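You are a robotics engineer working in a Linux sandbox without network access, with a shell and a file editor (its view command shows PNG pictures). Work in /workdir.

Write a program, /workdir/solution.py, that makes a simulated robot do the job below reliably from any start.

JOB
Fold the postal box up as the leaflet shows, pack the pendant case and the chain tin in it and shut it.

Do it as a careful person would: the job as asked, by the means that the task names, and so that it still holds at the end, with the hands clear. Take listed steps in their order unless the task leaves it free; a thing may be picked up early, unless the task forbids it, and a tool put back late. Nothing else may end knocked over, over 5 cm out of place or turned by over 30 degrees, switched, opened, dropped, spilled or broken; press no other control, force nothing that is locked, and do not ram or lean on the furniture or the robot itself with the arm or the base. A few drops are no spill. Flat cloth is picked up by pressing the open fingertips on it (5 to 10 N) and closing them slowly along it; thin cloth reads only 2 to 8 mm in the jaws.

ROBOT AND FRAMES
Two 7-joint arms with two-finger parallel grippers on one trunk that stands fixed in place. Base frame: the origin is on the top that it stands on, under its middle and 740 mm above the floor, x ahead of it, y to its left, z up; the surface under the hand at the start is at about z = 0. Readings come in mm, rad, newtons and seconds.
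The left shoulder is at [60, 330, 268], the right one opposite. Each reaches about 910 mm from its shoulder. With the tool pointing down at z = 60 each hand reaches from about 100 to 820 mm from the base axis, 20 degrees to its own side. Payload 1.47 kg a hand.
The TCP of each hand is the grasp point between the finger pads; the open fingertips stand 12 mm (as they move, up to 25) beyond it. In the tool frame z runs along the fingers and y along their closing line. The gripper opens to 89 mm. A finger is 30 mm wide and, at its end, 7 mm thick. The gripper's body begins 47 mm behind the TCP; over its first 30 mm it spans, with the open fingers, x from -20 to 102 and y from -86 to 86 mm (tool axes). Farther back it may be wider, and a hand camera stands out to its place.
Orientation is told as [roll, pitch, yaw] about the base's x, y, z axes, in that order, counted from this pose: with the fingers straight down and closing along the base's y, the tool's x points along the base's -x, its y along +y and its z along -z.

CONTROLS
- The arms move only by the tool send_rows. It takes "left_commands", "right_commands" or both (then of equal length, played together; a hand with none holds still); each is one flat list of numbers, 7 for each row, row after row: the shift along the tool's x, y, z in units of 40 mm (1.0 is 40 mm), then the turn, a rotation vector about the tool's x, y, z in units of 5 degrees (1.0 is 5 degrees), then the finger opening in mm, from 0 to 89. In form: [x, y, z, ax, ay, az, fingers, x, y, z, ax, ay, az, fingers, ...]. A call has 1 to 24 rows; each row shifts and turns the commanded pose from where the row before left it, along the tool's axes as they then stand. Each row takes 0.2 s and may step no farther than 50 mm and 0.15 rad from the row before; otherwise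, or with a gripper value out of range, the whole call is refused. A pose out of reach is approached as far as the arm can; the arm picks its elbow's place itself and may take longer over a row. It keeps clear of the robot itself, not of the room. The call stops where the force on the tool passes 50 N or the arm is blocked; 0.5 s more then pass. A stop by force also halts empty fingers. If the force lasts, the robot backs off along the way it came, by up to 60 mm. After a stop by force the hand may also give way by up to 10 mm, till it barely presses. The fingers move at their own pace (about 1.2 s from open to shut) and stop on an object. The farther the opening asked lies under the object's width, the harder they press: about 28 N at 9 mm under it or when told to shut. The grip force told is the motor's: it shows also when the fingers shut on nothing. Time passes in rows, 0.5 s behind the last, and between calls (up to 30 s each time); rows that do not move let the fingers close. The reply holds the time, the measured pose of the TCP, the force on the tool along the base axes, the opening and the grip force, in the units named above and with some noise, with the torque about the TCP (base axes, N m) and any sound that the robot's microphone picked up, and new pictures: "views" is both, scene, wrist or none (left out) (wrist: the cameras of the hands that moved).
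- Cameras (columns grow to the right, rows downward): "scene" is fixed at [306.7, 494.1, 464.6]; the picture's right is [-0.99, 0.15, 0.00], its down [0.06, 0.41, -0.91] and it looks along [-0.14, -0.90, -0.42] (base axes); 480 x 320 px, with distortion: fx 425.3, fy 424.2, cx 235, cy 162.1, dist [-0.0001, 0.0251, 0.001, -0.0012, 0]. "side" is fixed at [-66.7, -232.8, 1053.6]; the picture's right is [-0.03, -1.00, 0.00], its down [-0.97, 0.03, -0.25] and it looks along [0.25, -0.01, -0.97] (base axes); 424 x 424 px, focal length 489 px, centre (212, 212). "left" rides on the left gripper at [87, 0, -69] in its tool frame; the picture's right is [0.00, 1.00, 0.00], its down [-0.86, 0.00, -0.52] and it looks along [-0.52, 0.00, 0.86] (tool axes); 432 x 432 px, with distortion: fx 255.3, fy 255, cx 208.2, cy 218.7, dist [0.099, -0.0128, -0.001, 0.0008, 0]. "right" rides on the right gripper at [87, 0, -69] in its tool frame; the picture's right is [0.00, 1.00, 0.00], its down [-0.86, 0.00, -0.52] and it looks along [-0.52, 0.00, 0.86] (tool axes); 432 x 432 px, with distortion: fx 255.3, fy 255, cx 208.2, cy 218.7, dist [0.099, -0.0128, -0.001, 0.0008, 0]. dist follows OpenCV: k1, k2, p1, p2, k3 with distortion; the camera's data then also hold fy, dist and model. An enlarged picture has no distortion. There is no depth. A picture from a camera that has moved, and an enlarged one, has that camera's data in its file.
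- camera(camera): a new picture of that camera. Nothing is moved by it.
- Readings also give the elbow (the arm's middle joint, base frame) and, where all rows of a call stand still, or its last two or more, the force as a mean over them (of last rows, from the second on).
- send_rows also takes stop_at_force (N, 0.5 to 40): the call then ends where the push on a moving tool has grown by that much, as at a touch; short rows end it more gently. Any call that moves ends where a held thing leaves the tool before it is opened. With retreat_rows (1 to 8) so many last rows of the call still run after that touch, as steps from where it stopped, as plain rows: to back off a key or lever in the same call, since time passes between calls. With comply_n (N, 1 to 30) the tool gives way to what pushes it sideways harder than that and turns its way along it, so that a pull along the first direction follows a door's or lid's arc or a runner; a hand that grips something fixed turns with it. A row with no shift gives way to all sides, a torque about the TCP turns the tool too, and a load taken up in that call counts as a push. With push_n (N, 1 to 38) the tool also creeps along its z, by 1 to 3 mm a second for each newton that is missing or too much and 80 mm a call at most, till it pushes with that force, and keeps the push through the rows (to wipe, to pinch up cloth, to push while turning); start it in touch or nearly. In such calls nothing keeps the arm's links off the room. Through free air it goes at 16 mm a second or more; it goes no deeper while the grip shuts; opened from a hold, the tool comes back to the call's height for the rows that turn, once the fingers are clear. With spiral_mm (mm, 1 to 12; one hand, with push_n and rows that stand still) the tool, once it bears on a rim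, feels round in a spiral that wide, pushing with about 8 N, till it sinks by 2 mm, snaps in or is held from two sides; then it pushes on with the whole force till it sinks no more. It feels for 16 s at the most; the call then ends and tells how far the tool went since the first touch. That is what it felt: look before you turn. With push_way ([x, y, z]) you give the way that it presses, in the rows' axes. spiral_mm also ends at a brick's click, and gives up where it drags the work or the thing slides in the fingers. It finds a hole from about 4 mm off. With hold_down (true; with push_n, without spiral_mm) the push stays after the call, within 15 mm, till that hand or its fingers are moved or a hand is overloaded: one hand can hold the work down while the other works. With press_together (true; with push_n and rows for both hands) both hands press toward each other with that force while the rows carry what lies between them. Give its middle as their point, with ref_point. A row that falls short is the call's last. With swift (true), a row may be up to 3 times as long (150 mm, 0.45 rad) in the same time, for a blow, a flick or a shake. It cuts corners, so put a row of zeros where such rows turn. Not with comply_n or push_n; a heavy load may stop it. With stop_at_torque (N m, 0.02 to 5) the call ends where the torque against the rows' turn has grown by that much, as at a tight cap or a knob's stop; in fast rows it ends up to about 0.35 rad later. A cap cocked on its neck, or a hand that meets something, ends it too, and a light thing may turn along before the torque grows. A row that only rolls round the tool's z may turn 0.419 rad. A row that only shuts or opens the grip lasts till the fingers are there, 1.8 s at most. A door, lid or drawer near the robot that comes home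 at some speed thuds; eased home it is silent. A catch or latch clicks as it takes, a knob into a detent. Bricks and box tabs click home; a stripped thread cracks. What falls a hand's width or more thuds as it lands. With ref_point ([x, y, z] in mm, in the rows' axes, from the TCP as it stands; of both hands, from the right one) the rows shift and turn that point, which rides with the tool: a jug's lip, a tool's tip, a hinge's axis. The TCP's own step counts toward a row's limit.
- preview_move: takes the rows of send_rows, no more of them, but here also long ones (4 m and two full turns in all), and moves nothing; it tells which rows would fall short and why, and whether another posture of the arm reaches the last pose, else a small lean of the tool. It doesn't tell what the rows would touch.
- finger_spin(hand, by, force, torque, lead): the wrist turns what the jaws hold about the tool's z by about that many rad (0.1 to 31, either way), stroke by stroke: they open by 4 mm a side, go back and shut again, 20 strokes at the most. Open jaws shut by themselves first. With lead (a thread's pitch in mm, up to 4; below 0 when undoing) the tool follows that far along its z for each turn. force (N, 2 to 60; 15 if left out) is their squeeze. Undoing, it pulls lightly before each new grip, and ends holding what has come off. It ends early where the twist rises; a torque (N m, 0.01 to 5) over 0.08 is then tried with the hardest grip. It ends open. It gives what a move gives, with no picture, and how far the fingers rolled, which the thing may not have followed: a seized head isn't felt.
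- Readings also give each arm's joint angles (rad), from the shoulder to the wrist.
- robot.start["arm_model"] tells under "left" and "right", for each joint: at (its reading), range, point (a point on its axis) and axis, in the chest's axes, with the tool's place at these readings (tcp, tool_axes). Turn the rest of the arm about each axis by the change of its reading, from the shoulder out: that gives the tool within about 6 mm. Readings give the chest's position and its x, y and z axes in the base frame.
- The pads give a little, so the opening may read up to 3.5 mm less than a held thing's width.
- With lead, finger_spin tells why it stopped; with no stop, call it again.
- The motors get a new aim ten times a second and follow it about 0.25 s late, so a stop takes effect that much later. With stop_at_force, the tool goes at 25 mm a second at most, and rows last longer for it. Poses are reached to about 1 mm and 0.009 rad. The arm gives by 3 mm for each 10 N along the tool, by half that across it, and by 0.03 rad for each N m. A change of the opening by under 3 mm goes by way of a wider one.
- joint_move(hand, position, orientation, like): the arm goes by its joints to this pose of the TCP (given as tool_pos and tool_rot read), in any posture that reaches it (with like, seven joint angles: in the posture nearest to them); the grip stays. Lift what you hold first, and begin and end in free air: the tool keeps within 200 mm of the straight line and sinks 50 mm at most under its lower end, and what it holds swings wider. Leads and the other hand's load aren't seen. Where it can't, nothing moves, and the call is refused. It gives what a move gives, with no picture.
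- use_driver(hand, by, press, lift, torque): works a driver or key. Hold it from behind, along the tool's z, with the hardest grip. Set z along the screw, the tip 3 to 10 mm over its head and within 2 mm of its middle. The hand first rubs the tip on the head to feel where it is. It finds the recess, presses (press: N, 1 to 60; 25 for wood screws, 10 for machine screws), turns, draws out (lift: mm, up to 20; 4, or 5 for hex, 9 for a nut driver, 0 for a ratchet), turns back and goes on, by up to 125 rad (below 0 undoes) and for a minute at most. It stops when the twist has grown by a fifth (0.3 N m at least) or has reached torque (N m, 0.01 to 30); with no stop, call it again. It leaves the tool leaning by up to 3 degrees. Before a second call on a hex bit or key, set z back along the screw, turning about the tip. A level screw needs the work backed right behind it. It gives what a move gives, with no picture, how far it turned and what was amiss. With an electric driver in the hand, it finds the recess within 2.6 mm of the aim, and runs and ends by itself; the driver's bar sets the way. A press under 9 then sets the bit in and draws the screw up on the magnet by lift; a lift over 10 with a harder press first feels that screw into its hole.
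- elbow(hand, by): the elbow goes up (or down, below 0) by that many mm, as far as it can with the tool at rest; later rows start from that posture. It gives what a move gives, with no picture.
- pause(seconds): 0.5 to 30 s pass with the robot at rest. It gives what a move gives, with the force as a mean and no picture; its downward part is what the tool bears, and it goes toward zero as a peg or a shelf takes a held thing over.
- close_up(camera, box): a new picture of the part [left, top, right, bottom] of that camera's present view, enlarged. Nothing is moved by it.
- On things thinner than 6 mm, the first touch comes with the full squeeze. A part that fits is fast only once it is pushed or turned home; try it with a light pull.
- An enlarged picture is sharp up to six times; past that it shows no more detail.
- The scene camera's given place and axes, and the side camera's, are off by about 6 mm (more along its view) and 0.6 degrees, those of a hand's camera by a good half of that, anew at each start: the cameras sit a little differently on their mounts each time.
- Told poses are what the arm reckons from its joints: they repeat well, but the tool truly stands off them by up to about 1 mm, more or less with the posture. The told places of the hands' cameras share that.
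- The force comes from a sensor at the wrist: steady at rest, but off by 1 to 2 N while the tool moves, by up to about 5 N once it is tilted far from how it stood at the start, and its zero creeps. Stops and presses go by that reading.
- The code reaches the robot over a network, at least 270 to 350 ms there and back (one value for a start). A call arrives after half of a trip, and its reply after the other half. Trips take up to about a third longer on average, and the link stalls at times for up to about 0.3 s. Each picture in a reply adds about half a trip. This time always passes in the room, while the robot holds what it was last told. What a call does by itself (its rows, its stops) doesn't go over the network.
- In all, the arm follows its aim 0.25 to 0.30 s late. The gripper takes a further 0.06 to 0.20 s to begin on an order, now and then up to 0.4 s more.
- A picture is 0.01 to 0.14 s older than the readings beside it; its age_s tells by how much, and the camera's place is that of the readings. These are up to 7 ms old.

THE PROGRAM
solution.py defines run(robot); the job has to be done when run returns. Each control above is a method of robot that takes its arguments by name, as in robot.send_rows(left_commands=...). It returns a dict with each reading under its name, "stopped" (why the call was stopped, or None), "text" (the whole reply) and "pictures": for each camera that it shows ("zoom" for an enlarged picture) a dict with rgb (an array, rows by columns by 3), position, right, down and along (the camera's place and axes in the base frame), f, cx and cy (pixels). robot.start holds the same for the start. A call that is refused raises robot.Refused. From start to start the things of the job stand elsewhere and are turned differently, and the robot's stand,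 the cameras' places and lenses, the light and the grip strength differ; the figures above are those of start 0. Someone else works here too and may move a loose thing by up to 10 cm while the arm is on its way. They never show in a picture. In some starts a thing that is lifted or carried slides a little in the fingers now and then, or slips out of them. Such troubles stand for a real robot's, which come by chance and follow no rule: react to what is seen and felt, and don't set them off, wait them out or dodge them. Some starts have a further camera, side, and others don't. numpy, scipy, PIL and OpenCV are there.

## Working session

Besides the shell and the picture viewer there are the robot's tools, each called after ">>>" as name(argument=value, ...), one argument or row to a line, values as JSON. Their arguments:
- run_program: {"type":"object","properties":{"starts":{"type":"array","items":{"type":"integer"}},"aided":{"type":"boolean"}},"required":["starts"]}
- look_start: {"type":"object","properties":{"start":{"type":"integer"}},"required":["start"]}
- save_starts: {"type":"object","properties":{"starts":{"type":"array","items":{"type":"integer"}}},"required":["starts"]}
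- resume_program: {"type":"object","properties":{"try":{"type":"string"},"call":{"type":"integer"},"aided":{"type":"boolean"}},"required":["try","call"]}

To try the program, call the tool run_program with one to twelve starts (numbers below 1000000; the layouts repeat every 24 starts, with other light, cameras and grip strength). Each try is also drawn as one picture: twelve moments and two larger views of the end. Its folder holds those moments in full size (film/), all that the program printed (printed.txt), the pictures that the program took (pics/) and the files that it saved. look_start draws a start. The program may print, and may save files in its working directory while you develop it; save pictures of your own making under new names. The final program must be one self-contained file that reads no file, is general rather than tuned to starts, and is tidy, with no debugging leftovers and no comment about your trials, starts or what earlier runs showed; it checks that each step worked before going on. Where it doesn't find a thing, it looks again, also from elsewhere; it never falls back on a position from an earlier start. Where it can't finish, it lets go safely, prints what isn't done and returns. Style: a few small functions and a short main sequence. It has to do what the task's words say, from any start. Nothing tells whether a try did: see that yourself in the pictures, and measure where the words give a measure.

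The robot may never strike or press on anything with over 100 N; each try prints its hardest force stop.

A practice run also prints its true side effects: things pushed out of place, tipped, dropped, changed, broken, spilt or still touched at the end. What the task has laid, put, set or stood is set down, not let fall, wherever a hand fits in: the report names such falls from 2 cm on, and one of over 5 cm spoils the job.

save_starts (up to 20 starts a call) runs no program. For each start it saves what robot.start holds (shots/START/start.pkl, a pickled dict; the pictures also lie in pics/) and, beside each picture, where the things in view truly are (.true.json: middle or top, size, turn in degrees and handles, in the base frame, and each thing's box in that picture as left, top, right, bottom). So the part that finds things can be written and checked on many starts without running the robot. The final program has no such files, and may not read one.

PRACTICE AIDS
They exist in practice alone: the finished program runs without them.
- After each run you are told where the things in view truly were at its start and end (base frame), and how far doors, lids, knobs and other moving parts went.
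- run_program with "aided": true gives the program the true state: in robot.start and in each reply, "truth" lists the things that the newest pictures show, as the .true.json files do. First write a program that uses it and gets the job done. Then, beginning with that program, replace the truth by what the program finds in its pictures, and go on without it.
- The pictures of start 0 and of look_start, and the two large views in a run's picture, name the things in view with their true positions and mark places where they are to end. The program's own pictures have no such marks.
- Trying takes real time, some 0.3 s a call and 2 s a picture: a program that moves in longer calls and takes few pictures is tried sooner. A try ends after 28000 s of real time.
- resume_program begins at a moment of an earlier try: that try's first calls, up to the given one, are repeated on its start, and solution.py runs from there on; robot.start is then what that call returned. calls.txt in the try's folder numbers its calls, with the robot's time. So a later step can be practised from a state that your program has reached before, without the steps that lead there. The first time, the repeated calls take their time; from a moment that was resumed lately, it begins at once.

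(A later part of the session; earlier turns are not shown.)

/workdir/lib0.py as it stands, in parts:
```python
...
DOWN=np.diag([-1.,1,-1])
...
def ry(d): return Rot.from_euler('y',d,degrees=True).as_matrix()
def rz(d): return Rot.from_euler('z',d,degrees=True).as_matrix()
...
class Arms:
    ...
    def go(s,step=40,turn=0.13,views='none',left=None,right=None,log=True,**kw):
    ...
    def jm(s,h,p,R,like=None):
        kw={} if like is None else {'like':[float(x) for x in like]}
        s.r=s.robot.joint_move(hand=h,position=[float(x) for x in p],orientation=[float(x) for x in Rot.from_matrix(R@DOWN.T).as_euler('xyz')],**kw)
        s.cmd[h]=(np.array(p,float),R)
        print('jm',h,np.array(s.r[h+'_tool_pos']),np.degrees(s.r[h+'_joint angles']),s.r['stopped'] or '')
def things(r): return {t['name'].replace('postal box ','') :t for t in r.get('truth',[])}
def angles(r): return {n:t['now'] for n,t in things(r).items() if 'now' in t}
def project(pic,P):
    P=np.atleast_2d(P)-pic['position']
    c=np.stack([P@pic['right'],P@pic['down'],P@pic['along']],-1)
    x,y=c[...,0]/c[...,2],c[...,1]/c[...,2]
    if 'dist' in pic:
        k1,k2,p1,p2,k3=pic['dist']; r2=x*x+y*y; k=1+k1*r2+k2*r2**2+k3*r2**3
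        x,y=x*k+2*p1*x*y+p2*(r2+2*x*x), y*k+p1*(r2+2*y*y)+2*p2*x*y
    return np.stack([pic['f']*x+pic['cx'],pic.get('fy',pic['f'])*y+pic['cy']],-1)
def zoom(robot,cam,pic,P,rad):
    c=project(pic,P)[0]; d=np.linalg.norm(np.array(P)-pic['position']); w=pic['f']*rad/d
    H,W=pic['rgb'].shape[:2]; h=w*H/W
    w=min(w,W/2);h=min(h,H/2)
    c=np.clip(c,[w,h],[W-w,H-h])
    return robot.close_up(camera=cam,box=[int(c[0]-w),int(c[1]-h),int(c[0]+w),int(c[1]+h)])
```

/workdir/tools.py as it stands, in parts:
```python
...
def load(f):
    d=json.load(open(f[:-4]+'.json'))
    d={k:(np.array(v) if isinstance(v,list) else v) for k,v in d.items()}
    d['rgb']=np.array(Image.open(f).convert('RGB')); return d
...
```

View /workdir/runs/005_start7/film.png

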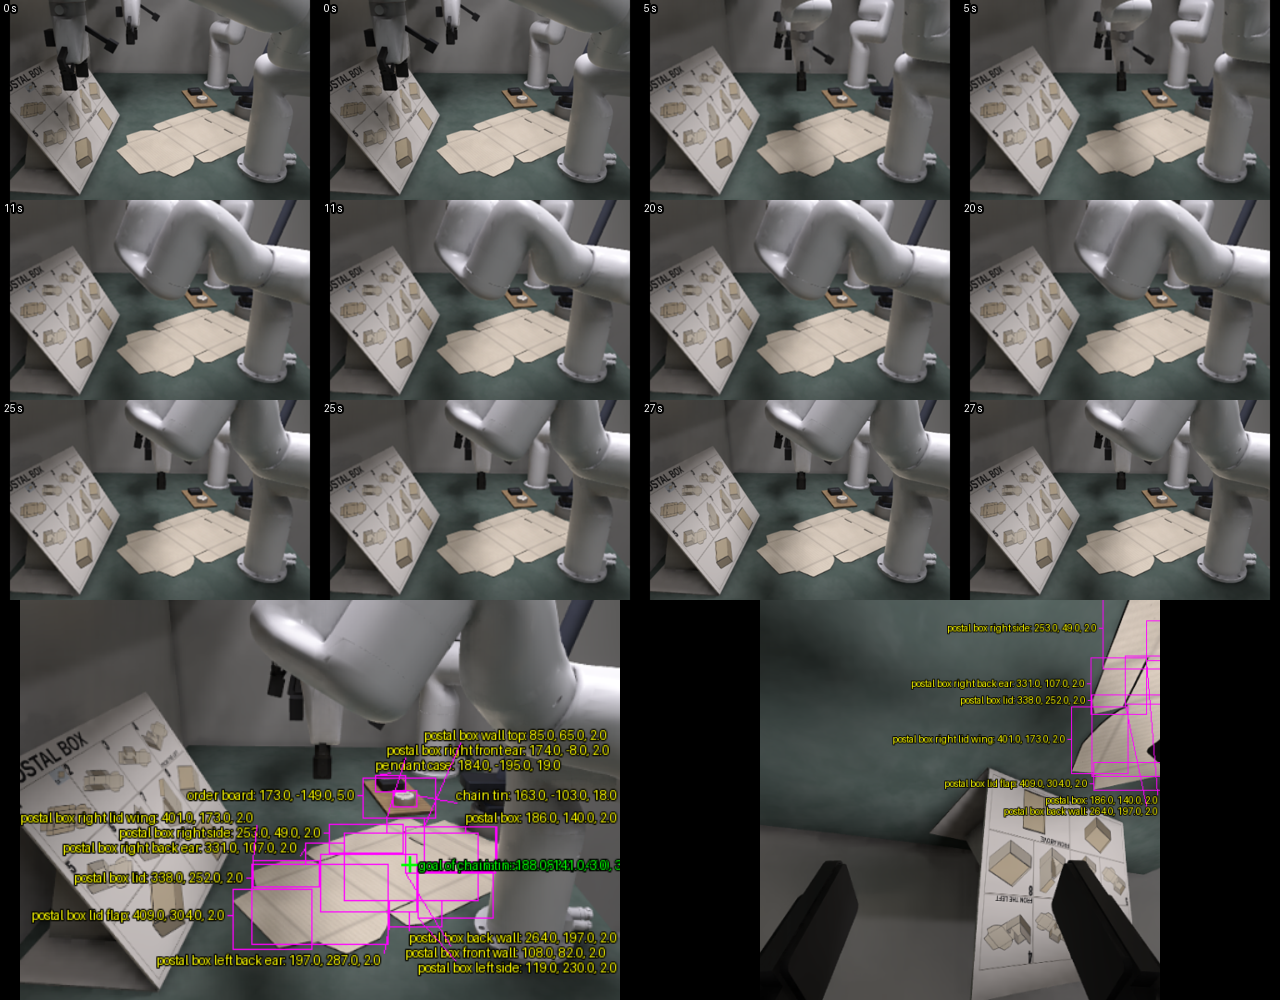

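```bash
cd /workdir; python3 -c "
import pickle,numpy as np
from PIL import Image
a=[]
for s,c,b in ((21,'scene',(0,0,360,320)),(10,'side',(0,0,424,377)),(20,'side',(0,0,424,377)),(16,'side',(0,0,424,377))):
    st=pickle.load(open(f'shots/{s}/start.pkl','rb'))
    im=Image.fromarray(st['pictures'][c]['rgb']).crop(b).resize((720,640),Image.LANCZOS)
    a.append((255*(np.array(im)/255.)**0.7).astype(np.uint8))
Image.fromarray(np.vstack([np.hstack(a[:2]),np.hstack(a[2:])])).save('v/room.png')
"
```

```text
(no output)
```

View /workdir/v/room.png

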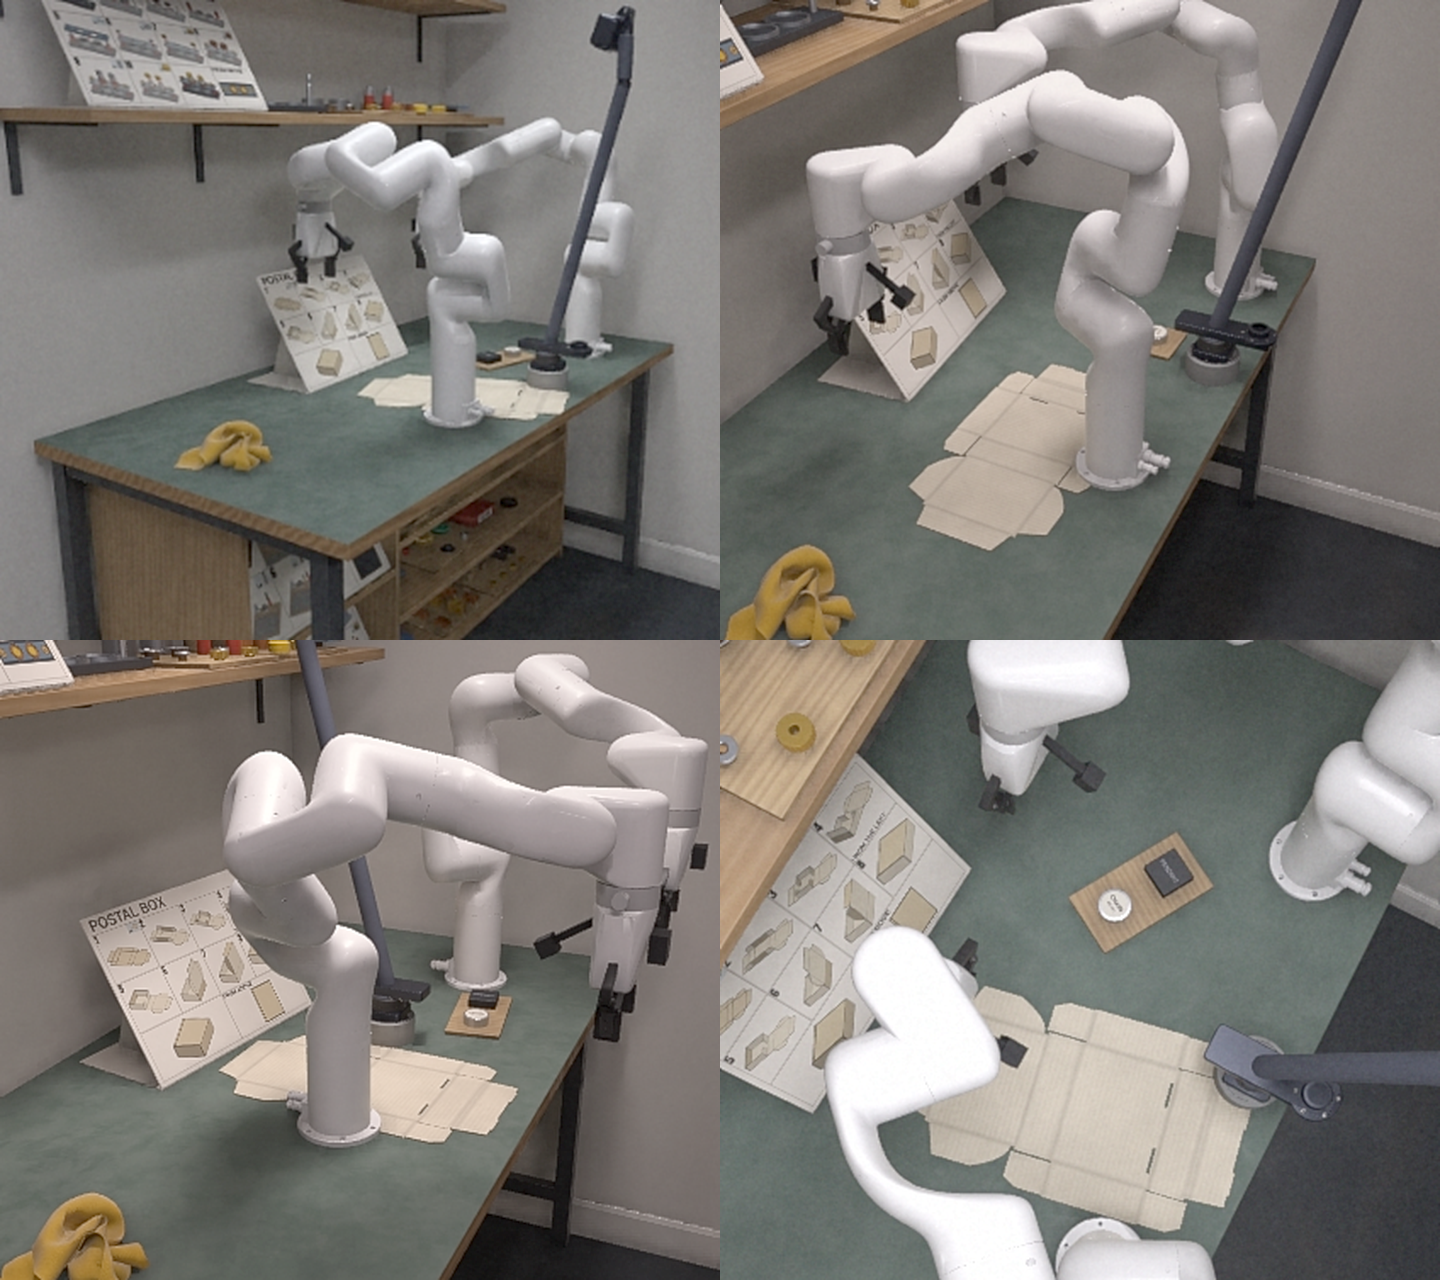

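```bash
cd /workdir; cat >> lib0.py <<'EOF'
def ray(pic,uv):
    uv=np.atleast_2d(np.array(uv,float))
    K=np.array([[pic['f'],0,pic['cx']],[0,pic.get('fy',pic['f']),pic['cy']],[0,0,1]])
    n=cv2.undistortPoints(uv[:,None],K,np.array(pic.get('dist',np.zeros(5)),float))[:,0]
    return n[:,:1]*pic['right']+n[:,1:]*pic['down']+pic['along']
def onplane(pic,uv,val=0,ax=2):
    d=ray(pic,uv); return pic['position']+d*((val-pic['position'][ax])/d[:,ax])[:,None]
def start(s): return pickle.load(open(f'/workdir/shots/{s}/start.pkl','rb'))
EOF
python3 -c "
from lib0 import *
p=start(21)['pictures']['scene']
print(onplane(p,np.array([[350,543],[35,441],[672,344],[410,320]])/2))
for z in (520,540,560,580): print(z,onplane(p,np.array([[0,122],[505,124]])/2,z))
for x in (380,420,460,650): print(x,onplane(p,np.array([[0,122],[505,124],[0,110],[15,190],[198,180]])/2,x,0).ravel())
print('pole',onplane(p,np.array([[553,345],[622,85],[612,30],[548,385],[520,345],[590,350]])/2,0,1))
p=start(16)['pictures']['side']
for z in (520,560,600): print(z,onplane(p,np.array([[925-720,0],[0,960-640]])*424/720,z).ravel())
p=start(0)['pictures']['scene']
print('pole',onplane(p,np.array([[340,232],[350,255],[463,230],[460,250],[355,295],[417,290],[400,225],[470,40]]),0,1))
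for s in (2,13,20,0,19,10):
    st=start(s); print(s,np.degrees(st['left_joint angles']),np.degrees(st['right_joint angles']))
"

```

```text
[[-120.1  919.4    0. ]
 [ 674.4  928.1    0. ]
 [-124.9 -455.6    0. ]
 [ 663.2 -294.5    0. ]]
520 [[ 8521.9 -3583.4   520. ]
 [ 3385.5 -5522.1   520. ]]
540 [[ 6821.4 -2607.9   540. ]
 [ 2610.5 -4197.4   540. ]]
560 [[ 5120.9 -1632.5   560. ]
 [ 1835.5 -2872.6   560. ]]
580 [[ 3420.4  -657.    580. ]
 [ 1060.5 -1547.8   580. ]]
380 [ 380.  1087.1  615.8  380.  -384.6  597.6  380.  1084.8  633.   380.  1077.5  515.5  380.   731.3  508.8]
420 [ 420.  1064.1  615.3  420.  -453.   596.5  420.  1061.8  633.   420.  1054.3  511.9  420.   697.3  505. ]
460 [ 460.  1041.2  614.8  460.  -521.4  595.5  460.  1038.7  633.1  460.  1031.   508.3  460.   663.4  501.2]
650 [ 650.   932.2  612.6  650.  -846.1  590.6  650.   929.4  633.4  650.   920.6  491.4  650.   502.2  483.3]
pole [[  14.6    0.    80.2]
 [-138.1    0.   688.3]
 [-110.     0.   803.4]
 [  25.7    0.   -23.5]
 [ 106.1   -0.    67. ]
 [ -83.5   -0.    82.2]]
520 [ 504.2 -127.9  520.   509.7  232.2  520. ]
560 [ 486.6 -110.1  560.   492.   233.   560. ]
600 [469.1 -92.4 600.  474.2 233.7 600. ]
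pole [[  75.6   -0.   111.7]
 [  55.1    0.    68.1]
 [-124.8    0.    95.4]
 [-128.8    0.    57.4]
 [  37.3    0.   -12.1]
 [ -69.8    0.   -15.8]
 [ -17.8    0.   114.7]
 [ -64.2    0.   382.4]]
2 [-86.2 -15.1  -2.2 113.9  -0.5  81.3  91.7] [  31.4   10.6   10.5   86.1   -1.9   83.5 -138.1]
13 [-86.8 -15.1  -1.7 113.8  -0.5  81.3  91.6] [  47.2    7.5    4.2   94.5   -0.6   78.  -128.5]
20 [  39.9   -9.5  -12.6  123.1   -2.3   66.2 -151.7] [  71.8  -37.6  -59.4  127.3  -32.7   76.5 -152.8]
0 [  43.4    4.5    5.9   93.4   -0.4   82.1 -130.6] [-85.4 -13.4  -3.1 129.7  -0.8  63.7  91.9]
19 [  36.9   14.5    6.9   96.3   -1.8   69.3 -135.8] [-69.9 -15.3  -1.6 120.4  -0.4  74.8 108.8]
10 [-59.9 -18.1  34.5 128.3  10.9  67.4 148.9] [  29.7   10.1   11.9   94.4   -2.1   75.8 -138.1]
```

```bash
cd /workdir; python3 -c "
from lib0 import *
np.set_printoptions(precision=3)
for h in ('left','right'):
  for s in (0,5):
    m=start(s)['arm_model'][h]
    # bring to zero posture
    P=np.array(m['point']);A=np.array(m['axis']);A/=np.linalg.norm(A,axis=1)[:,None];t=np.array(m['tcp']);X=np.array(m['tool_axes'])
    for i in range(7):
        R=Rot.from_rotvec(-m['at'][i]*A[i]).as_matrix()
        P[i+1:]=(P[i+1:]-P[i])@R.T+P[i]; A[i+1:]=A[i+1:]@R.T; t=R@(t-P[i])+P[i]; X=X@R.T
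    print(h,P.round(1).tolist(),A.round(2).tolist(),t.round(1),X.round(2).tolist())
for s in range(0,24,3): print(start(s)['chest position'],start(s)['chest axes'][0],start(s)['arm_model']['left']['point'][0])
"

```

```text
left [[60.0, 330.0, 0.0], [60.0, 330.0, 0.0], [60.0, 330.0, 293.0], [112.5, 330.0, 293.1], [35.1, 330.1, 635.6], [35.1, 330.1, 635.6], [-40.9, 330.0, 732.6]] [[0.0, 0.0, -1.0], [-0.0, 1.0, 0.0], [-0.0, -0.0, -1.0], [-0.0, 1.0, -0.0], [0.0, -0.0, -1.0], [-0.0, 1.0, -0.0], [-0.0, -0.0, -1.0]] [-40.8 330.  882.4] [[-1.0, -0.0, 0.0], [0.0, -1.0, 0.0], [0.0, 0.0, 1.0]]
left [[60.0, 330.0, 0.0], [60.0, 330.0, 0.0], [60.1, 330.0, 293.0], [112.5, 330.0, 293.0], [34.9, 330.0, 635.5], [34.9, 330.0, 635.5], [-41.1, 330.0, 732.6]] [[0.0, 0.0, -1.0], [0.0, 1.0, 0.0], [0.0, 0.0, -1.0], [0.0, 1.0, 0.0], [-0.0, 0.0, -1.0], [0.0, 1.0, 0.0], [0.0, 0.0, -1.0]] [-41.1 330.  882.4] [[-1.0, 0.0, -0.0], [-0.0, -1.0, -0.0], [-0.0, -0.0, 1.0]]
right [[60.0, -330.0, 0.0], [60.0, -330.0, 0.0], [59.9, -330.0, 293.0], [112.5, -330.0, 293.0], [35.0, -330.0, 635.5], [35.0, -330.0, 635.5], [-41.1, -330.0, 732.5]] [[0.0, 0.0, 1.0], [-0.0, 1.0, 0.0], [-0.0, -0.0, 1.0], [0.0, 1.0, 0.0], [-0.0, -0.0, 1.0], [0.0, 1.0, 0.0], [-0.0, -0.0, 1.0]] [ -41.1 -330.   882.3] [[-1.0, 0.0, -0.0], [-0.0, -1.0, -0.0], [-0.0, -0.0, 1.0]]
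right [[60.0, -330.0, 0.0], [60.0, -330.0, 0.0], [60.0, -330.0, 293.0], [112.5, -330.0, 293.0], [35.0, -330.0, 635.5], [35.0, -330.0, 635.5], [-41.0, -330.1, 732.4]] [[0.0, 0.0, 1.0], [0.0, 1.0, 0.0], [0.0, -0.0, 1.0], [-0.0, 1.0, 0.0], [-0.0, -0.0, 1.0], [0.0, 1.0, 0.0], [0.0, -0.0, 1.0]] [ -41.  -330.2  882.2] [[-1.0, 0.0, 0.0], [-0.0, -1.0, -0.0], [0.0, -0.0, 1.0]]
[0.1, -0.1, 268.1] [1.0, 0.0004, 0.0] [60.0, 330.0, 0.0]
[-0.1, -0.1, 267.9] [1.0, 0.0004, 0.0] [60.0, 330.0, 0.0]
[0.1, -0.1, 268.0] [1.0, 0.0004, 0.0] [60.0, 330.0, 0.0]
[0.1, 0.1, 267.9] [1.0, 0.0004, 0.0] [60.0, 330.0, 0.0]
[-0.1, -0.0, 268.1] [1.0, 0.0, 0.0] [60.0, 330.0, 0.0]
[-0.1, 0.1, 268.0] [1.0, 0.0004, 0.0] [60.0, 330.0, 0.0]
[0.0, -0.1, 267.9] [1.0, 0.0, 0.0] [60.0, 330.0, 0.0]
[-0.0, -0.1, 268.1] [1.0, 0.0004, 0.0] [60.0, 330.0, 0.0]
```

```bash
cd /workdir; cat >> lib0.py <<'EOF'

PTS=np.array([[0,0,0],[0,0,0],[0,0,293],[52.5,0,293],[-25,0,635.5],[-25,0,635.5],[-101,0,732.5],[-101,0,882.5]])
SH={'left':np.array([60,330,268.]),'right':np.array([60,-330,268.])}
SG={'left':np.array([-1,1,-1,1,-1,1,-1]),'right':np.ones(7)}
LO=np.array([-3.054,-2.024,-3.054,-.052,-3.054,-1.658,-3.054]); HI=np.array([3.054,2.059,3.054,3.159,3.054,3.106,3.054])
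def fk(h,q):
    R=np.eye(3); p=SH[h].copy(); fr=[]
    for i in range(7):
        a=q[i]*SG[h][i]; c,s=np.cos(a),np.sin(a)
        R=R@(np.array([[c,-s,0],[s,c,0],[0,0,1]]) if i%2==0 else np.array([[c,0,s],[0,1,0],[-s,0,c]]))
        fr.append((p,R)); p=p+R@(PTS[i+1]-PTS[i])
    return p,R@np.diag([-1.,-1,1]),fr
def jac(h,p,fr):
    J=np.zeros((6,7))
    for i,(o,R) in enumerate(fr):
        a=R[:,2 if i%2==0 else 1]*SG[h][i]; J[:3,i]=np.cross(a,p-o)/300; J[3:,i]=a
    return J
def ik(h,p,R,q,pref=True,n=80):
    q=np.array(q,float)
    for k in range(n):
        p1,R1,fr=fk(h,q); e=np.r_[(p-p1)/300,Rot.from_matrix(R@R1.T).as_rotvec()]
        J=jac(h,p1,fr); Ji=J.T@np.linalg.inv(J@J.T+1e-4*np.eye(6)); dq=Ji@e
        if pref and k<n-10: dq+=(np.eye(7)-Ji@J)@(-.3*q*[0,0,1,0,.3,0,0])
        q=np.clip(q+dq/max(1,np.abs(dq).max()/.3),LO+.05,HI-.05)
    return q,np.linalg.norm(e)
def best_ik(h,p,R):
    out=[]
    az=np.arctan2(*(p-SH[h])[1::-1])*SG[h][0]
    for j5 in (0,2,-2):
      for j7 in (-2,0,2):
        q,e=ik(h,np.array(p,float),R,[az,0,0,2,j5,1.2,j7])
        if e<2e-3: out.append((abs(q[2])+.3*abs(q[4])+3*max(0,abs(q[6])-2.6),q))
    return min(out,key=lambda t:t[0])[1] if out else None
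def jgo(A,h,p,R):
    A.jm(h,p,R,best_ik(h,np.array(p,float),R))
EOF
cat > solution.py <<'EOF'
import sys,os
sys.path.insert(0,'/workdir')
from lib0 import *
def run(robot):
    A=Arms(robot)
    P=np.array([300,170,150.])
    R=rz(90)@ry(-58.8)@DOWN
    R=rz(90)@ry(-90-31.2+180+0)@DOWN
    # camera looks level along +y, camera above the fingers
    z=np.array([0,np.cos(.545),np.sin(.545)]); x=np.array([0,-np.sin(.545),np.cos(.545)])*-1
    z=np.array([0,np.cos(.545),-np.sin(.545)]); x=np.array([0,-np.sin(.545),-np.cos(.545)])
    R=np.stack([x,np.cross(z,x),z],1)
    cam=P+[0,-300,20]
    A.go(left=[(P,DOWN,89)],right=[([350,-150,230],None)])
    jgo(A,'left',P,rz(90)@DOWN)
    jgo(A,'right',cam-R@[87,0,-69],R)
    pic=robot.camera(camera='right')['pictures']['right']
    for yaw,g in ((90,89),(90,45),(90,0),(180,0)):
        A.go(left=[(P,rz(yaw)@DOWN,g)]+[(None,)]*7)
        zoom(robot,'right',pic,P+[0,0,80],140)
        zoom(robot,'right',pic,P+[0,0,10],62)
EOF
python3 -c "
from lib0 import *
st=start(7)
for h in ('left','right'): print(fk(h,st[h+'_joint angles'])[:2],st[h+'_tool_pos'])
"
```

```text
(array([541.9, 308.8, 243.3]), array([[-1.,  0.,  0.],
       [ 0.,  1., -0.],
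       [-0., -0., -1.]])) [541.5, 309.6, 242.7]
(array([ 450.8, -104.1,  268.8]), array([[-1., -0.,  0.],
       [-0.,  1., -0.],
       [-0., -0., -1.]])) [450.9, -104.3, 268.9]
```

>>> run_program(
  starts=[11],
)

```text
start 11: the program ran to its end; ended at 29 s after 16 calls; force stops 0; side effects: none; picture: runs/006_start11/film.png
truly, at the start (base frame, mm): postal box middle [231.0, 139.0, 2.0], turned -20.0 degrees; pendant case middle [220.0, -180.0, 19.0], turned -89.0 degrees; postal box inside top [232.0, 141.0, 3.0], turned -20.0 degrees; chain tin middle [126.0, -181.0, 18.0], turned -89.0 degrees; postal box right lid wing middle [393.0, 285.0, 2.0], turned to 0.0 degrees (shut 90.0, open 0.0); postal box right back ear middle [370.0, 192.0, 2.0], turned to 0.0 degrees (shut 90.0, open 0.0); postal box leaflet middle [571.0, 47.0, 133.0], turned -95.0 degrees; postal box lid middle [296.0, 317.0, 2.0], turned to 0.0 degrees (shut 90.0, open 0.0); postal box back wall middle [265.0, 231.0, 2.0], turned to -0.0 degrees (shut 90.0, open 0.0); postal box right side middle [337.0, 101.0, 2.0], turned to -0.0 degrees (shut 90.0, open 0.0); postal box lid flap middle [326.0, 399.0, 2.0], turned to 0.0 degrees (shut 90.0, open 0.0); postal box right front ear middle [303.0, 9.0, 2.0], turned to -0.0 degrees (shut 90.0, open 0.0); postal box left lid wing middle [202.0, 355.0, 2.0], turned to 0.0 degrees (shut 90.0, open 0.0); postal box left back ear middle [159.0, 269.0, 2.0], turned to 0.0 degrees (shut 90.0, open 0.0); order board middle [173.0, -181.0, 5.0], turned -89.0 degrees; postal box left side middle [126.0, 178.0, 2.0], turned to -0.0 degrees (shut 90.0, open 0.0)
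truly, at the end (base frame, mm): postal box middle [231.0, 139.0, 2.0], turned -20.0 degrees; pendant case middle [220.0, -180.0, 19.0], turned -89.0 degrees; postal box inside top [232.0, 141.0, 3.0], turned -20.0 degrees; chain tin middle [126.0, -181.0, 18.0], turned -89.0 degrees; postal box back wall middle [265.0, 231.0, 2.0], turned to -0.0 degrees (shut 90.0, open 0.0); postal box right back ear middle [370.0, 192.0, 2.0], turned to 0.0 degrees (shut 90.0, open 0.0); postal box right side middle [337.0, 101.0, 2.0], turned to -0.0 degrees (shut 90.0, open 0.0); postal box lid middle [296.0, 317.0, 2.0], turned to 0.0 degrees (shut 90.0, open 0.0); postal box right lid wing middle [393.0, 285.0, 2.0], turned to 0.0 degrees (shut 90.0, open 0.0); postal box right front ear middle [303.0, 9.0, 2.0], turned to -0.0 degrees (shut 90.0, open 0.0); postal box front wall middle [198.0, 48.0, 2.0], turned to -0.0 degrees (shut 90.0, open 0.0); postal box left back ear middle [159.0, 269.0, 2.0], turned to 0.0 degrees (shut 90.0, open 0.0); postal box left side middle [126.0, 178.0, 2.0], turned to -0.0 degrees (shut 90.0, open 0.0); postal box wall top middle [188.0, 21.0, 2.0], turned to -0.0 degrees (shut 90.0, open 0.0); postal box inner wall middle [178.0, -6.0, 2.0], turned to -0.0 degrees (shut 90.0, open 0.0); postal box left lid wing middle [202.0, 355.0, 2.0], turned to 0.0 degrees (shut 90.0, open 0.0)
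truly, parts that move: postal box right lid wing turns from 90 (shut) to 0 (open) degrees: 0 at the start, 0 to 0 on the way, 0 at the end; postal box right back ear turns from 90 (shut) to 0 (open) degrees: 0 at the start, 0 to 0 on the way, 0 at the end; postal box lid turns from 90 (shut) to 0 (open) degrees: 0 at the start, 0 to 0 on the way, 0 at the end; postal box back wall turns from 90 (shut) to 0 (open) degrees: -0 at the start, -0 to -0 on the way, -0 at the end; postal box right side turns from 90 (shut) to 0 (open) degrees: -0 at the start, -0 to -0 on the way, -0 at the end; postal box lid flap turns from 90 (shut) to 0 (open) degrees: 0 at the start, 0 to 0 on the way, 0 at the end; postal box right front ear turns from 90 (shut) to 0 (open) degrees: -0 at the start, -0 to -0 on the way, -0 at the end; postal box left lid wing turns from 90 (shut) to 0 (open) degrees: 0 at the start, 0 to 0 on the way, 0 at the end
#2 t2 l p[299.9 170.3 149.9] e[-0.1  0.3 -0.1] a[ 0.1 -0.1  0. ] F[0.2 0.2 0. ] g88.8  
#2 t2 r p[ 350.3 -150.6  229.6] e[ 0.3 -0.6 -0.4] a[0. 0. 0.] F[0.1 0.2 0. ] g88.8  
jm left [300.1 170.2 150.2] [ 33.2 -30.8   0.5 158.8   0.4  52.2 -56.6] 
jm right [299.9 -26.  208.4] [ 36.7 -28.3  -3.3 161.8  84.9  44.3  57.9] 
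#6 t13 l p[300.  170.2 150.3] e[0.  0.2 0.3] a[-0.   0.1  0. ] F[-0.3  0.   0.1] g88.8  
#9 t17 l p[300.  170.2 150.2] e[0.  0.2 0.2] a[-0.   0.1  0. ] F[-0.3 -0.1  0. ] g45.3  
#12 t21 l p[300.  170.2 150.2] e[0.  0.2 0.2] a[-0.   0.1  0. ] F[-0.2  0.  -0.1] g0.0  
#15 t27 l p[299.9 170.1 150.1] e[-0.1  0.1  0.1] a[ 0.   0.2 -0.1] F[ 0.1 -0.1  0.1] g0.0
```

```bash
cd /workdir; cat > g.py <<'EOF'
from tools import *; from lib0 import *
fs=sorted(glob.glob('runs/006_start11/pics/*zoom.png'))
P=np.array([300,170.2,150.2]); outs=[]
for k,f in enumerate(fs):
    p=load(f); big=k%2==0
    S=1.6 if big else 4; half=140 if big else 56; zc=85 if big else 15
    x,z=np.meshgrid(np.arange(-half,half,1/S),np.arange(zc+half,zc-half,-1/S))
    q=project(p,np.stack([x,0*x,z],-1)+P).astype(np.float32)
    im=cv2.remap(p['rgb'],q[...,0],q[...,1],cv2.INTER_CUBIC)
    im=Image.fromarray((255*(im/255.)**.5).astype(np.uint8)); d=ImageDraw.Draw(im)
    st=20 if big else 10
    for t in range(-200,240,st):
        X=(t+half)*S; d.line([(X,0),(X,448)],fill=(255,255,0) if t else (255,0,0),width=1) if t%(2*st)==0 and False else d.line([(X,440),(X,448)],fill=(255,255,0)); d.text((X-6,428),str(t),fill=(255,255,0))
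        Z=(zc+half-t)*S; d.line([(0,Z),(8,Z)],fill=(255,255,0)); d.text((10,Z-5),str(t),fill=(255,255,0))
    outs.append(np.array(im)[:448,:448])
Image.fromarray(np.vstack([np.hstack(outs[0::2]),np.hstack(outs[1::2])])).save('v/s.png')
EOF
python3 g.py
```

```text
(no output)
```

View /workdir/v/s.png

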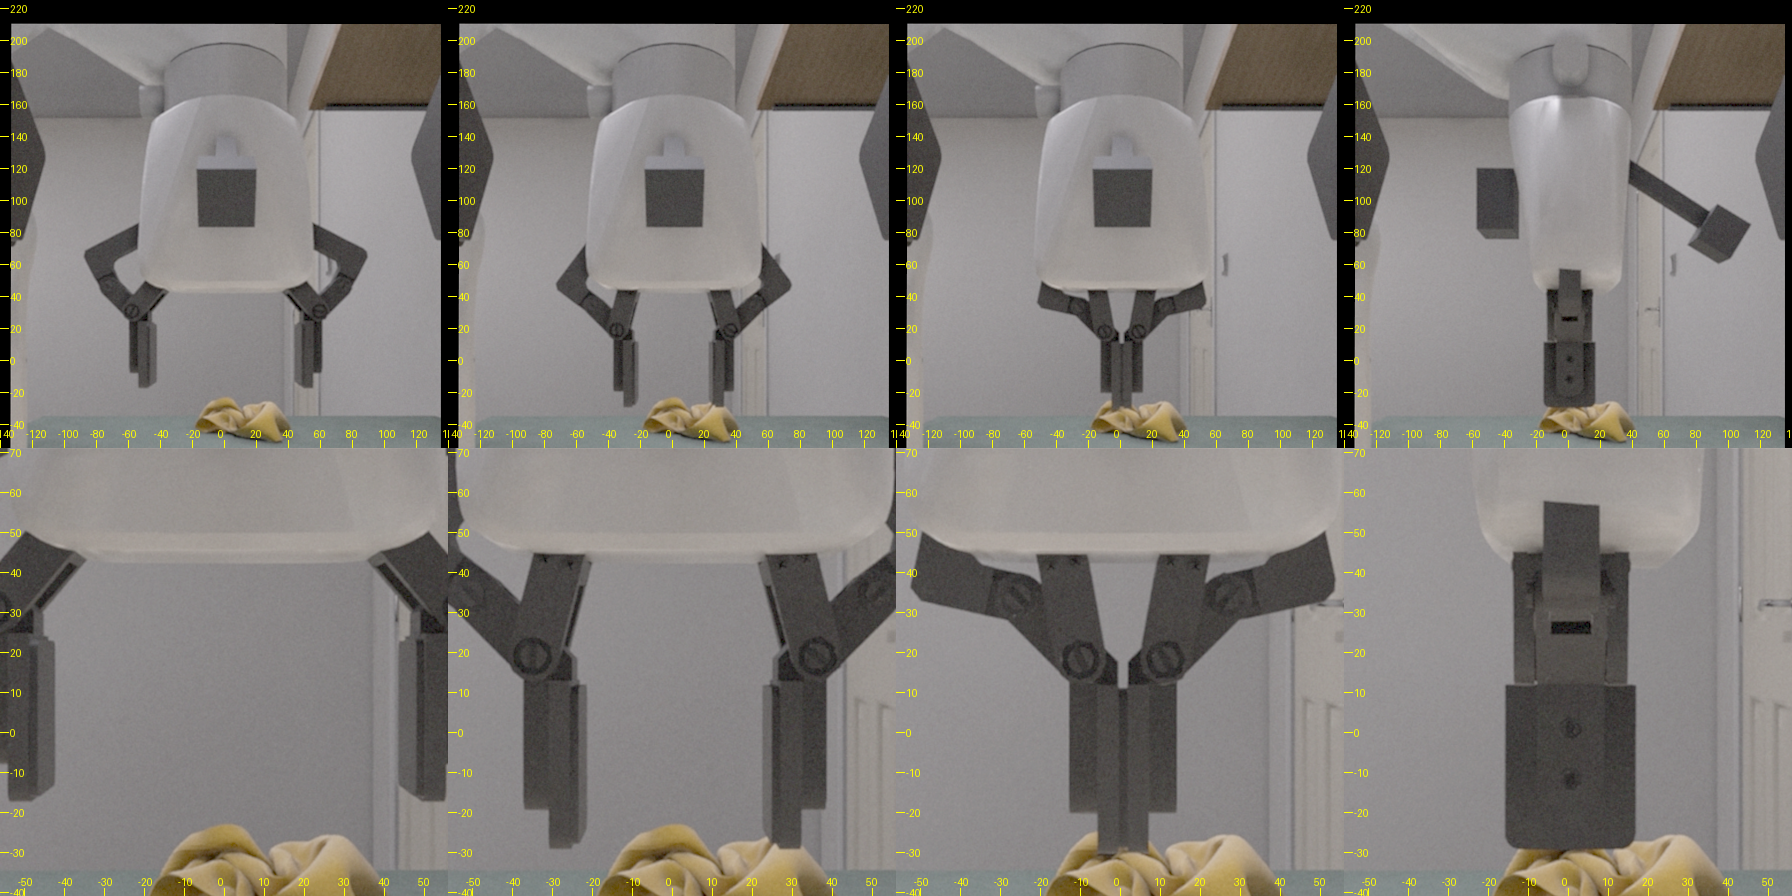

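```bash
cd /workdir; cat >> lib0.py <<'EOF'
def tool(xdir,zdir=(0,0,-1)):
    z=np.array(zdir,float); z/=np.linalg.norm(z); x=np.array(xdir,float); x-=z*(x@z); x/=np.linalg.norm(x)
    return np.stack([x,np.cross(z,x),z],1)
def peek(robot,cam='scene',names=None,box=None):
    r=robot.camera(camera=cam) if box is None else robot.close_up(camera=cam,box=box)
    b=things(r).get('postal box',{})
    print('   ',b.get('centre'),b.get('yaw'),b.get('tilt'),{k:v for k,v in angles(r).items() if abs(v)>.4})
    return r
EOF
cat > solution.py <<'EOF'
import sys,os
sys.path.insert(0,'/workdir')
from lib0 import *
def run(robot):
    A=Arms(robot)
    c=np.array([231,139,0.]); B=rz(-20.1)
    W=lambda u,v,z:c+B@[u,v,z]
    RL=B@tool([0,1,0])@np.eye(3); RL=B@tool([-1,0.3,0]);
    RL=B@tool([1,0,0]); RR=B@tool([1,0,0])
    RL=B@tool([-1,0,0])
    A.go(left=[(W(-30,40,200),None,0)],right=[(W(170,-100,200),None,0)])
    jgo(A,'left',W(-20,20,120),RL)
    jgo(A,'right',W(175,0,120),RR)
    A.go(left=[(W(-20,20,40),)],right=[(W(175,0,40),)])
    A.go(right=[(W(175,0,15),)],step=2,stop_at_force=3)
    print(robot.pause(seconds=.5)['text'])
    A.go(left=[(W(-20,20,15),)],step=2,stop_at_force=3)
    print(robot.pause(seconds=.5)['left_force'])
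    for i in range(3):
        A.go(left=[(A.cmd['left'][0]-[0,0,1],)])
    for i in range(4):
        A.go(right=[(A.cmd['right'][0]+[0,0,.7],)])
    peek(robot)
EOF
```

```text
(no output)
```

>>> run_program(
  starts=[11],
  aided=true,
)

```text
start 11: the program ran to its end; ended at 27 s after 16 calls; force stops 0; side effects: post box is still touched; picture: runs/007_start11/film.png
truly, at the start (base frame, mm): postal box middle [231.0, 139.0, 2.0], turned -20.0 degrees; pendant case middle [220.0, -180.0, 19.0], turned -89.0 degrees; postal box inside top [232.0, 141.0, 3.0], turned -20.0 degrees; chain tin middle [126.0, -181.0, 18.0], turned -89.0 degrees; postal box right lid wing middle [393.0, 285.0, 2.0], turned to 0.0 degrees (shut 90.0, open 0.0); postal box right back ear middle [370.0, 192.0, 2.0], turned to 0.0 degrees (shut 90.0, open 0.0); postal box leaflet middle [571.0, 47.0, 133.0], turned -95.0 degrees; postal box lid middle [296.0, 317.0, 2.0], turned to 0.0 degrees (shut 90.0, open 0.0); postal box back wall middle [265.0, 231.0, 2.0], turned to -0.0 degrees (shut 90.0, open 0.0); postal box right side middle [337.0, 101.0, 2.0], turned to -0.0 degrees (shut 90.0, open 0.0); postal box lid flap middle [326.0, 399.0, 2.0], turned to 0.0 degrees (shut 90.0, open 0.0); postal box right front ear middle [303.0, 9.0, 2.0], turned to -0.0 degrees (shut 90.0, open 0.0); postal box left lid wing middle [202.0, 355.0, 2.0], turned to 0.0 degrees (shut 90.0, open 0.0); postal box left back ear middle [159.0, 269.0, 2.0], turned to 0.0 degrees (shut 90.0, open 0.0); order board middle [173.0, -181.0, 5.0], turned -89.0 degrees; postal box left side middle [126.0, 178.0, 2.0], turned to -0.0 degrees (shut 90.0, open 0.0)
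truly, at the end (base frame, mm): postal box middle [232.0, 139.0, 2.0], turned -20.0 degrees; pendant case middle [220.0, -180.0, 19.0], turned -89.0 degrees; postal box inside top [232.0, 141.0, 3.0], turned -20.0 degrees; chain tin middle [126.0, -181.0, 18.0], turned -89.0 degrees; postal box right side middle [337.0, 100.0, 2.0], turned to 0.0 degrees (shut 90.0, open 0.0); postal box back wall middle [265.0, 230.0, 2.0], turned to 0.0 degrees (shut 90.0, open 0.0); postal box left side middle [126.0, 177.0, 2.0], turned to 0.0 degrees (shut 90.0, open 0.0); postal box right back ear middle [370.0, 191.0, 2.0], turned to 0.0 degrees (shut 90.0, open 0.0); postal box right front ear middle [304.0, 9.0, 2.0], turned to -0.0 degrees (shut 90.0, open 0.0); postal box front wall middle [198.0, 48.0, 2.0], turned to -0.0 degrees (shut 90.0, open 0.0); postal box left back ear middle [160.0, 268.0, 2.0], turned to 0.0 degrees (shut 90.0, open 0.0); postal box wall top middle [188.0, 20.0, 2.0], turned to -0.0 degrees (shut 90.0, open 0.0); postal box left front ear middle [93.0, 86.0, 2.0], turned to -0.0 degrees (shut 90.0, open 0.0); postal box lid middle [297.0, 317.0, 2.0], turned to -0.0 degrees (shut 90.0, open 0.0); postal box inner wall middle [179.0, -6.0, 2.0], turned to -0.0 degrees (shut 90.0, open 0.0); postal box leaflet middle [571.0, 47.0, 133.0], turned -95.0 degrees
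truly, parts that move: postal box right lid wing turns from 90 (shut) to 0 (open) degrees: 0 at the start, 0 to 0 on the way, 0 at the end; postal box right back ear turns from 90 (shut) to 0 (open) degrees: 0 at the start, 0 to 0 on the way, 0 at the end; postal box lid turns from 90 (shut) to 0 (open) degrees: 0 at the start, 0 to 0 on the way, -0 at the end; postal box back wall turns from 90 (shut) to 0 (open) degrees: -0 at the start, -0 to -0 on the way, 0 at the end; postal box right side turns from 90 (shut) to 0 (open) degrees: -0 at the start, -0 to -0 on the way, 0 at the end; postal box lid flap turns from 90 (shut) to 0 (open) degrees: 0 at the start, 0 to 0 on the way, 0 at the end; postal box right front ear turns from 90 (shut) to 0 (open) degrees: -0 at the start, -0 to -0 on the way, -0 at the end; postal box left lid wing turns from 90 (shut) to 0 (open) degrees: 0 at the start, 0 to 0 on the way, 0 at the end
#2 t2 l p[216.9 187.5 200. ] e[0.3 0.6 0. ] a[ 0.1 -0.1  0.2] F[-0.2 -0.1  0. ] g0.0  
#2 t2 r p[356.3 -13.5 199.4] e[ 0.  -0.2 -0.6] a[ 0.3 -0.  -0.2] F[-0.1  0.2  0. ] g0.0  
jm left [219.4 164.5 120.2] [  47.2  -43.5   -1.3  171.5   -1.2   52.1 -153. ] 
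jm right [395.5  79.  120.1] [ 52.3  18.3  -1.8 112.2   0.9  49.5  70.1] 
#5 t10 l p[219.2 164.6  39.9] e[ 0.1 -0.1 -0.1] a[0.  0.  0.1] F[-0.7 -0.2  0.3] g0.0  
#5 t10 r p[395.3  78.8  39.3] e[-0.  -0.1 -0.7] a[0.  0.1 0. ] F[-0.2  0.   0. ] g0.0  
#6 t13 r p[395.9  78.7  24.6] e[ 0.6 -0.2  9.6] a[0.1 0.1 0. ] F[-0.1 -0.2  0.7] g0.0 stopped in row 10 (right hand): the force on the tool changed by as much as was asked; the commanded pose now lies on the row's line, as far along as the tool got 
t: 14.6
left_tool_pos: [219.1, 164.7, 40.0]
left_tool_rot: [0.0, -0.002, -0.347]
left_force: [-0.1, -0.1, 0.1]
left_mean force: [-0.12, 0.0, 0.18]
left_wrist_torque: [0.01, -0.02, 0.0]
left_opening: 0.0
left_grasp_force: 21.5
left_joint angles: [0.827, -0.417, -0.033, 3.089, -0.03, 0.468, -2.665]
left_elbow: [13.1, 383.0, 557.0]
right_tool_pos: [396.0, 78.8, 24.6]
right_tool_rot: [-0.002, -0.002, 2.791]
right_force: [-0.2, 0.1, 0.4]
right_mean force: [-0.1, -0.01, 0.38]
right_wrist_torque: [-0.02, -0.02, -0.01]
right_opening: 0.0
right_grasp_force: 17.7
right_joint angles: [0.871, 0.499, 0.012, 2.004, -0.007, 0.637, 1.237]
right_elbow: [180.0, -187.1, 500.0]
chest position: [0.0, -0.1, 268.0]
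chest axes: [[1.0, 0.0, 0.0], [0.0, 1.0, 0.0], [0.0, 0.0, 1.0]]
#8 t17 l p[219.2 164.4  27.5] e[ 0.1 -0.3 12.5] a[-0.  -0.1  0.2] F[0.1 0.  0.8] g0.0 stopped in row 9 (left hand): the force on the tool changed by as much as was asked; the commanded pose now lies on the row's line, as far along as the tool got 
[0.1, 0.0, 0.6]
#10 t20 l p[219.3 164.3  27.5] e[ 0.1 -0.1  1. ] a[0.  0.1 0. ] F[-0.8  1.   3.4] g0.0  
#11 t21 l p[219.3 164.3  27.4] e[ 0.1 -0.1  1.9] a[0.  0.1 0. ] F[-1.7  2.   6.8] g0.0  
#12 t22 l p[219.3 164.3  27.3] e[ 0.1 -0.1  2.8] a[0.  0.1 0. ] F[-2.8  3.1 10.2] g0.0  
#13 t23 r p[395.9  78.7  25.7] e[0.  0.  0.4] a[0. 0. 0.] F[0.  0.1 0.1] g0.0  
#14 t24 r p[395.9  78.6  25.5] e[ 0.  -0.1 -0.5] a[0. 0. 0.] F[-0.1  0.3  0. ] g0.0  
#15 t25 r p[395.9  78.9  26.6] e[ 0.   0.2 -0.1] a[0. 0. 0.] F[0.  0.2 0.1] g0.0  
#16 t26 r p[395.9  78.8  27.6] e[0.  0.1 0.2] a[0. 0. 0.] F[ 0.1  0.4 -0.1] g0.0  
    [232.0, 139.0, 2.0] -20.0 0 {}
```

```bash
cd /workdir; df -h . | tail -1; cat > rec.py <<'EOF'
"""dev only: records a try's replies, and replays them so a resumed try rebuilds the program's state"""
import pickle,glob,os,sys,io,contextlib,numpy as np
def _read(f):
    out=[]
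    with open(f,'rb') as fh:
        while True:
            try: out.append(pickle.load(fh))
            except EOFError: return out
class Rec:
    def __init__(s,robot):
        s._r=robot; s.Refused=robot.Refused; s.start=robot.start; s._old=[]; s._n=0
        s._f=open('rec.pkl','wb'); s._ix=open('rec.ix','w'); s._out=sys.stdout
        if robot.start.get('t',1)!=0:
            key=s._key(robot.start)
            for d in sorted(glob.glob('/workdir/runs/*'),key=os.path.getmtime,reverse=True):
                if not os.path.exists(d+'/rec.ix') or os.path.samefile(d,'.'): continue
                ks=open(d+'/rec.ix').read().split()
                if key in ks:
                    old=_read(d+'/rec.pkl')[:ks.index(key)+1]; s.start=old[0][2]; s._old=old[1:]; break
            else: raise RuntimeError('no record')
            sys.stdout=io.StringIO()
        s._save('start',{},s.start)
    def _key(s,r):
        import hashlib
        return hashlib.md5(r['text'].encode()).hexdigest()[:12] if isinstance(r,dict) else 'x'
    def _save(s,name,kw,r):
        pickle.dump((name,kw,r),s._f); s._f.flush(); s._ix.write(s._key(r)+'\n'); s._ix.flush()
    def __getattr__(s,name):
        def call(**kw):
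            s._n+=1
            if s._old:
                n,k,r=s._old.pop(0)
                if n!=name: sys.stdout=s._out; raise RuntimeError(f'replay differs at {s._n}: {n} vs {name}')
                if not s._old: sys.stdout=s._out; print('resumed at',s._n)
            else:
                try: r=getattr(s._r,name)(**kw)
                except s._r.Refused as e: r=str(e)
            s._save(name,kw,r)
            if isinstance(r,str): raise s.Refused(r)
            return r
        return call
EOF
cat > solution.py <<'EOF'
import sys,os
sys.path.insert(0,'/workdir')
from lib0 import *
from rec import Rec
def run(robot):
    robot=Rec(robot)
    A=Arms(robot)
    c=np.array([231,139,0.]); B=rz(-20.1)
    W=lambda u,v,z:c+B@[u,v,z+24.6]
    RR=B@tool([1,0,0]); RL=B@tool([-1,0,0])
    A.go(left=[(W(-30,40,170),None,0)],right=[(W(170,-100,170),None,0)],log=False)
    jgo(A,'left',W(-20,0,100),RL)
    jgo(A,'right',W(165,0,100),RR)
    A.go(left=[(W(-20,0,10),)],right=[(W(165,0,10),)],log=False)
    A.go(left=[(W(-20,0,-2),)],right=[(W(160,0,0.6),)],step=3)
    A.go(right=[(W(145,0,0.6),)],step=1,stop_at_force=3)
    u0=(B.T@(A.cmd['right'][0]-c))[0]; print('touch',u0-15.5)
    r=u0-15.5-86.5-.6
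    for a in (0,3,6,10,15,22,30):
        t=np.radians(a)
        A.go(right=[(W(86.5+15.5+r*np.cos(t)+1.5*np.sin(t),0,max(.6,r*np.sin(t)-1)),)],step=2)
    peek(robot)
    for a in (45,70,90,110,130):
        t=np.radians(a); h=25
        u=86.5+(51.5*np.cos(t) if a<90 else (h-1.5)/np.tan(t))+1.5
        A.go(right=[(W(u+15.5,0,h),)],step=4)
        peek(robot)
        A.go(right=[(W(86.5+15.5+50,0,h),)],step=8,log=False)
        peek(robot)
        if a==45: A.go(right=[(W(86.5+15.5+55,0,3),),(W(86.5+15.5+45,0,3),),(W(86.5+15.5+40,0,15),)],step=4)
    robot.pause(seconds=20)
    peek(robot)
EOF
```

```text
/dev/vda        252G  1.5G   80G   2% /
```

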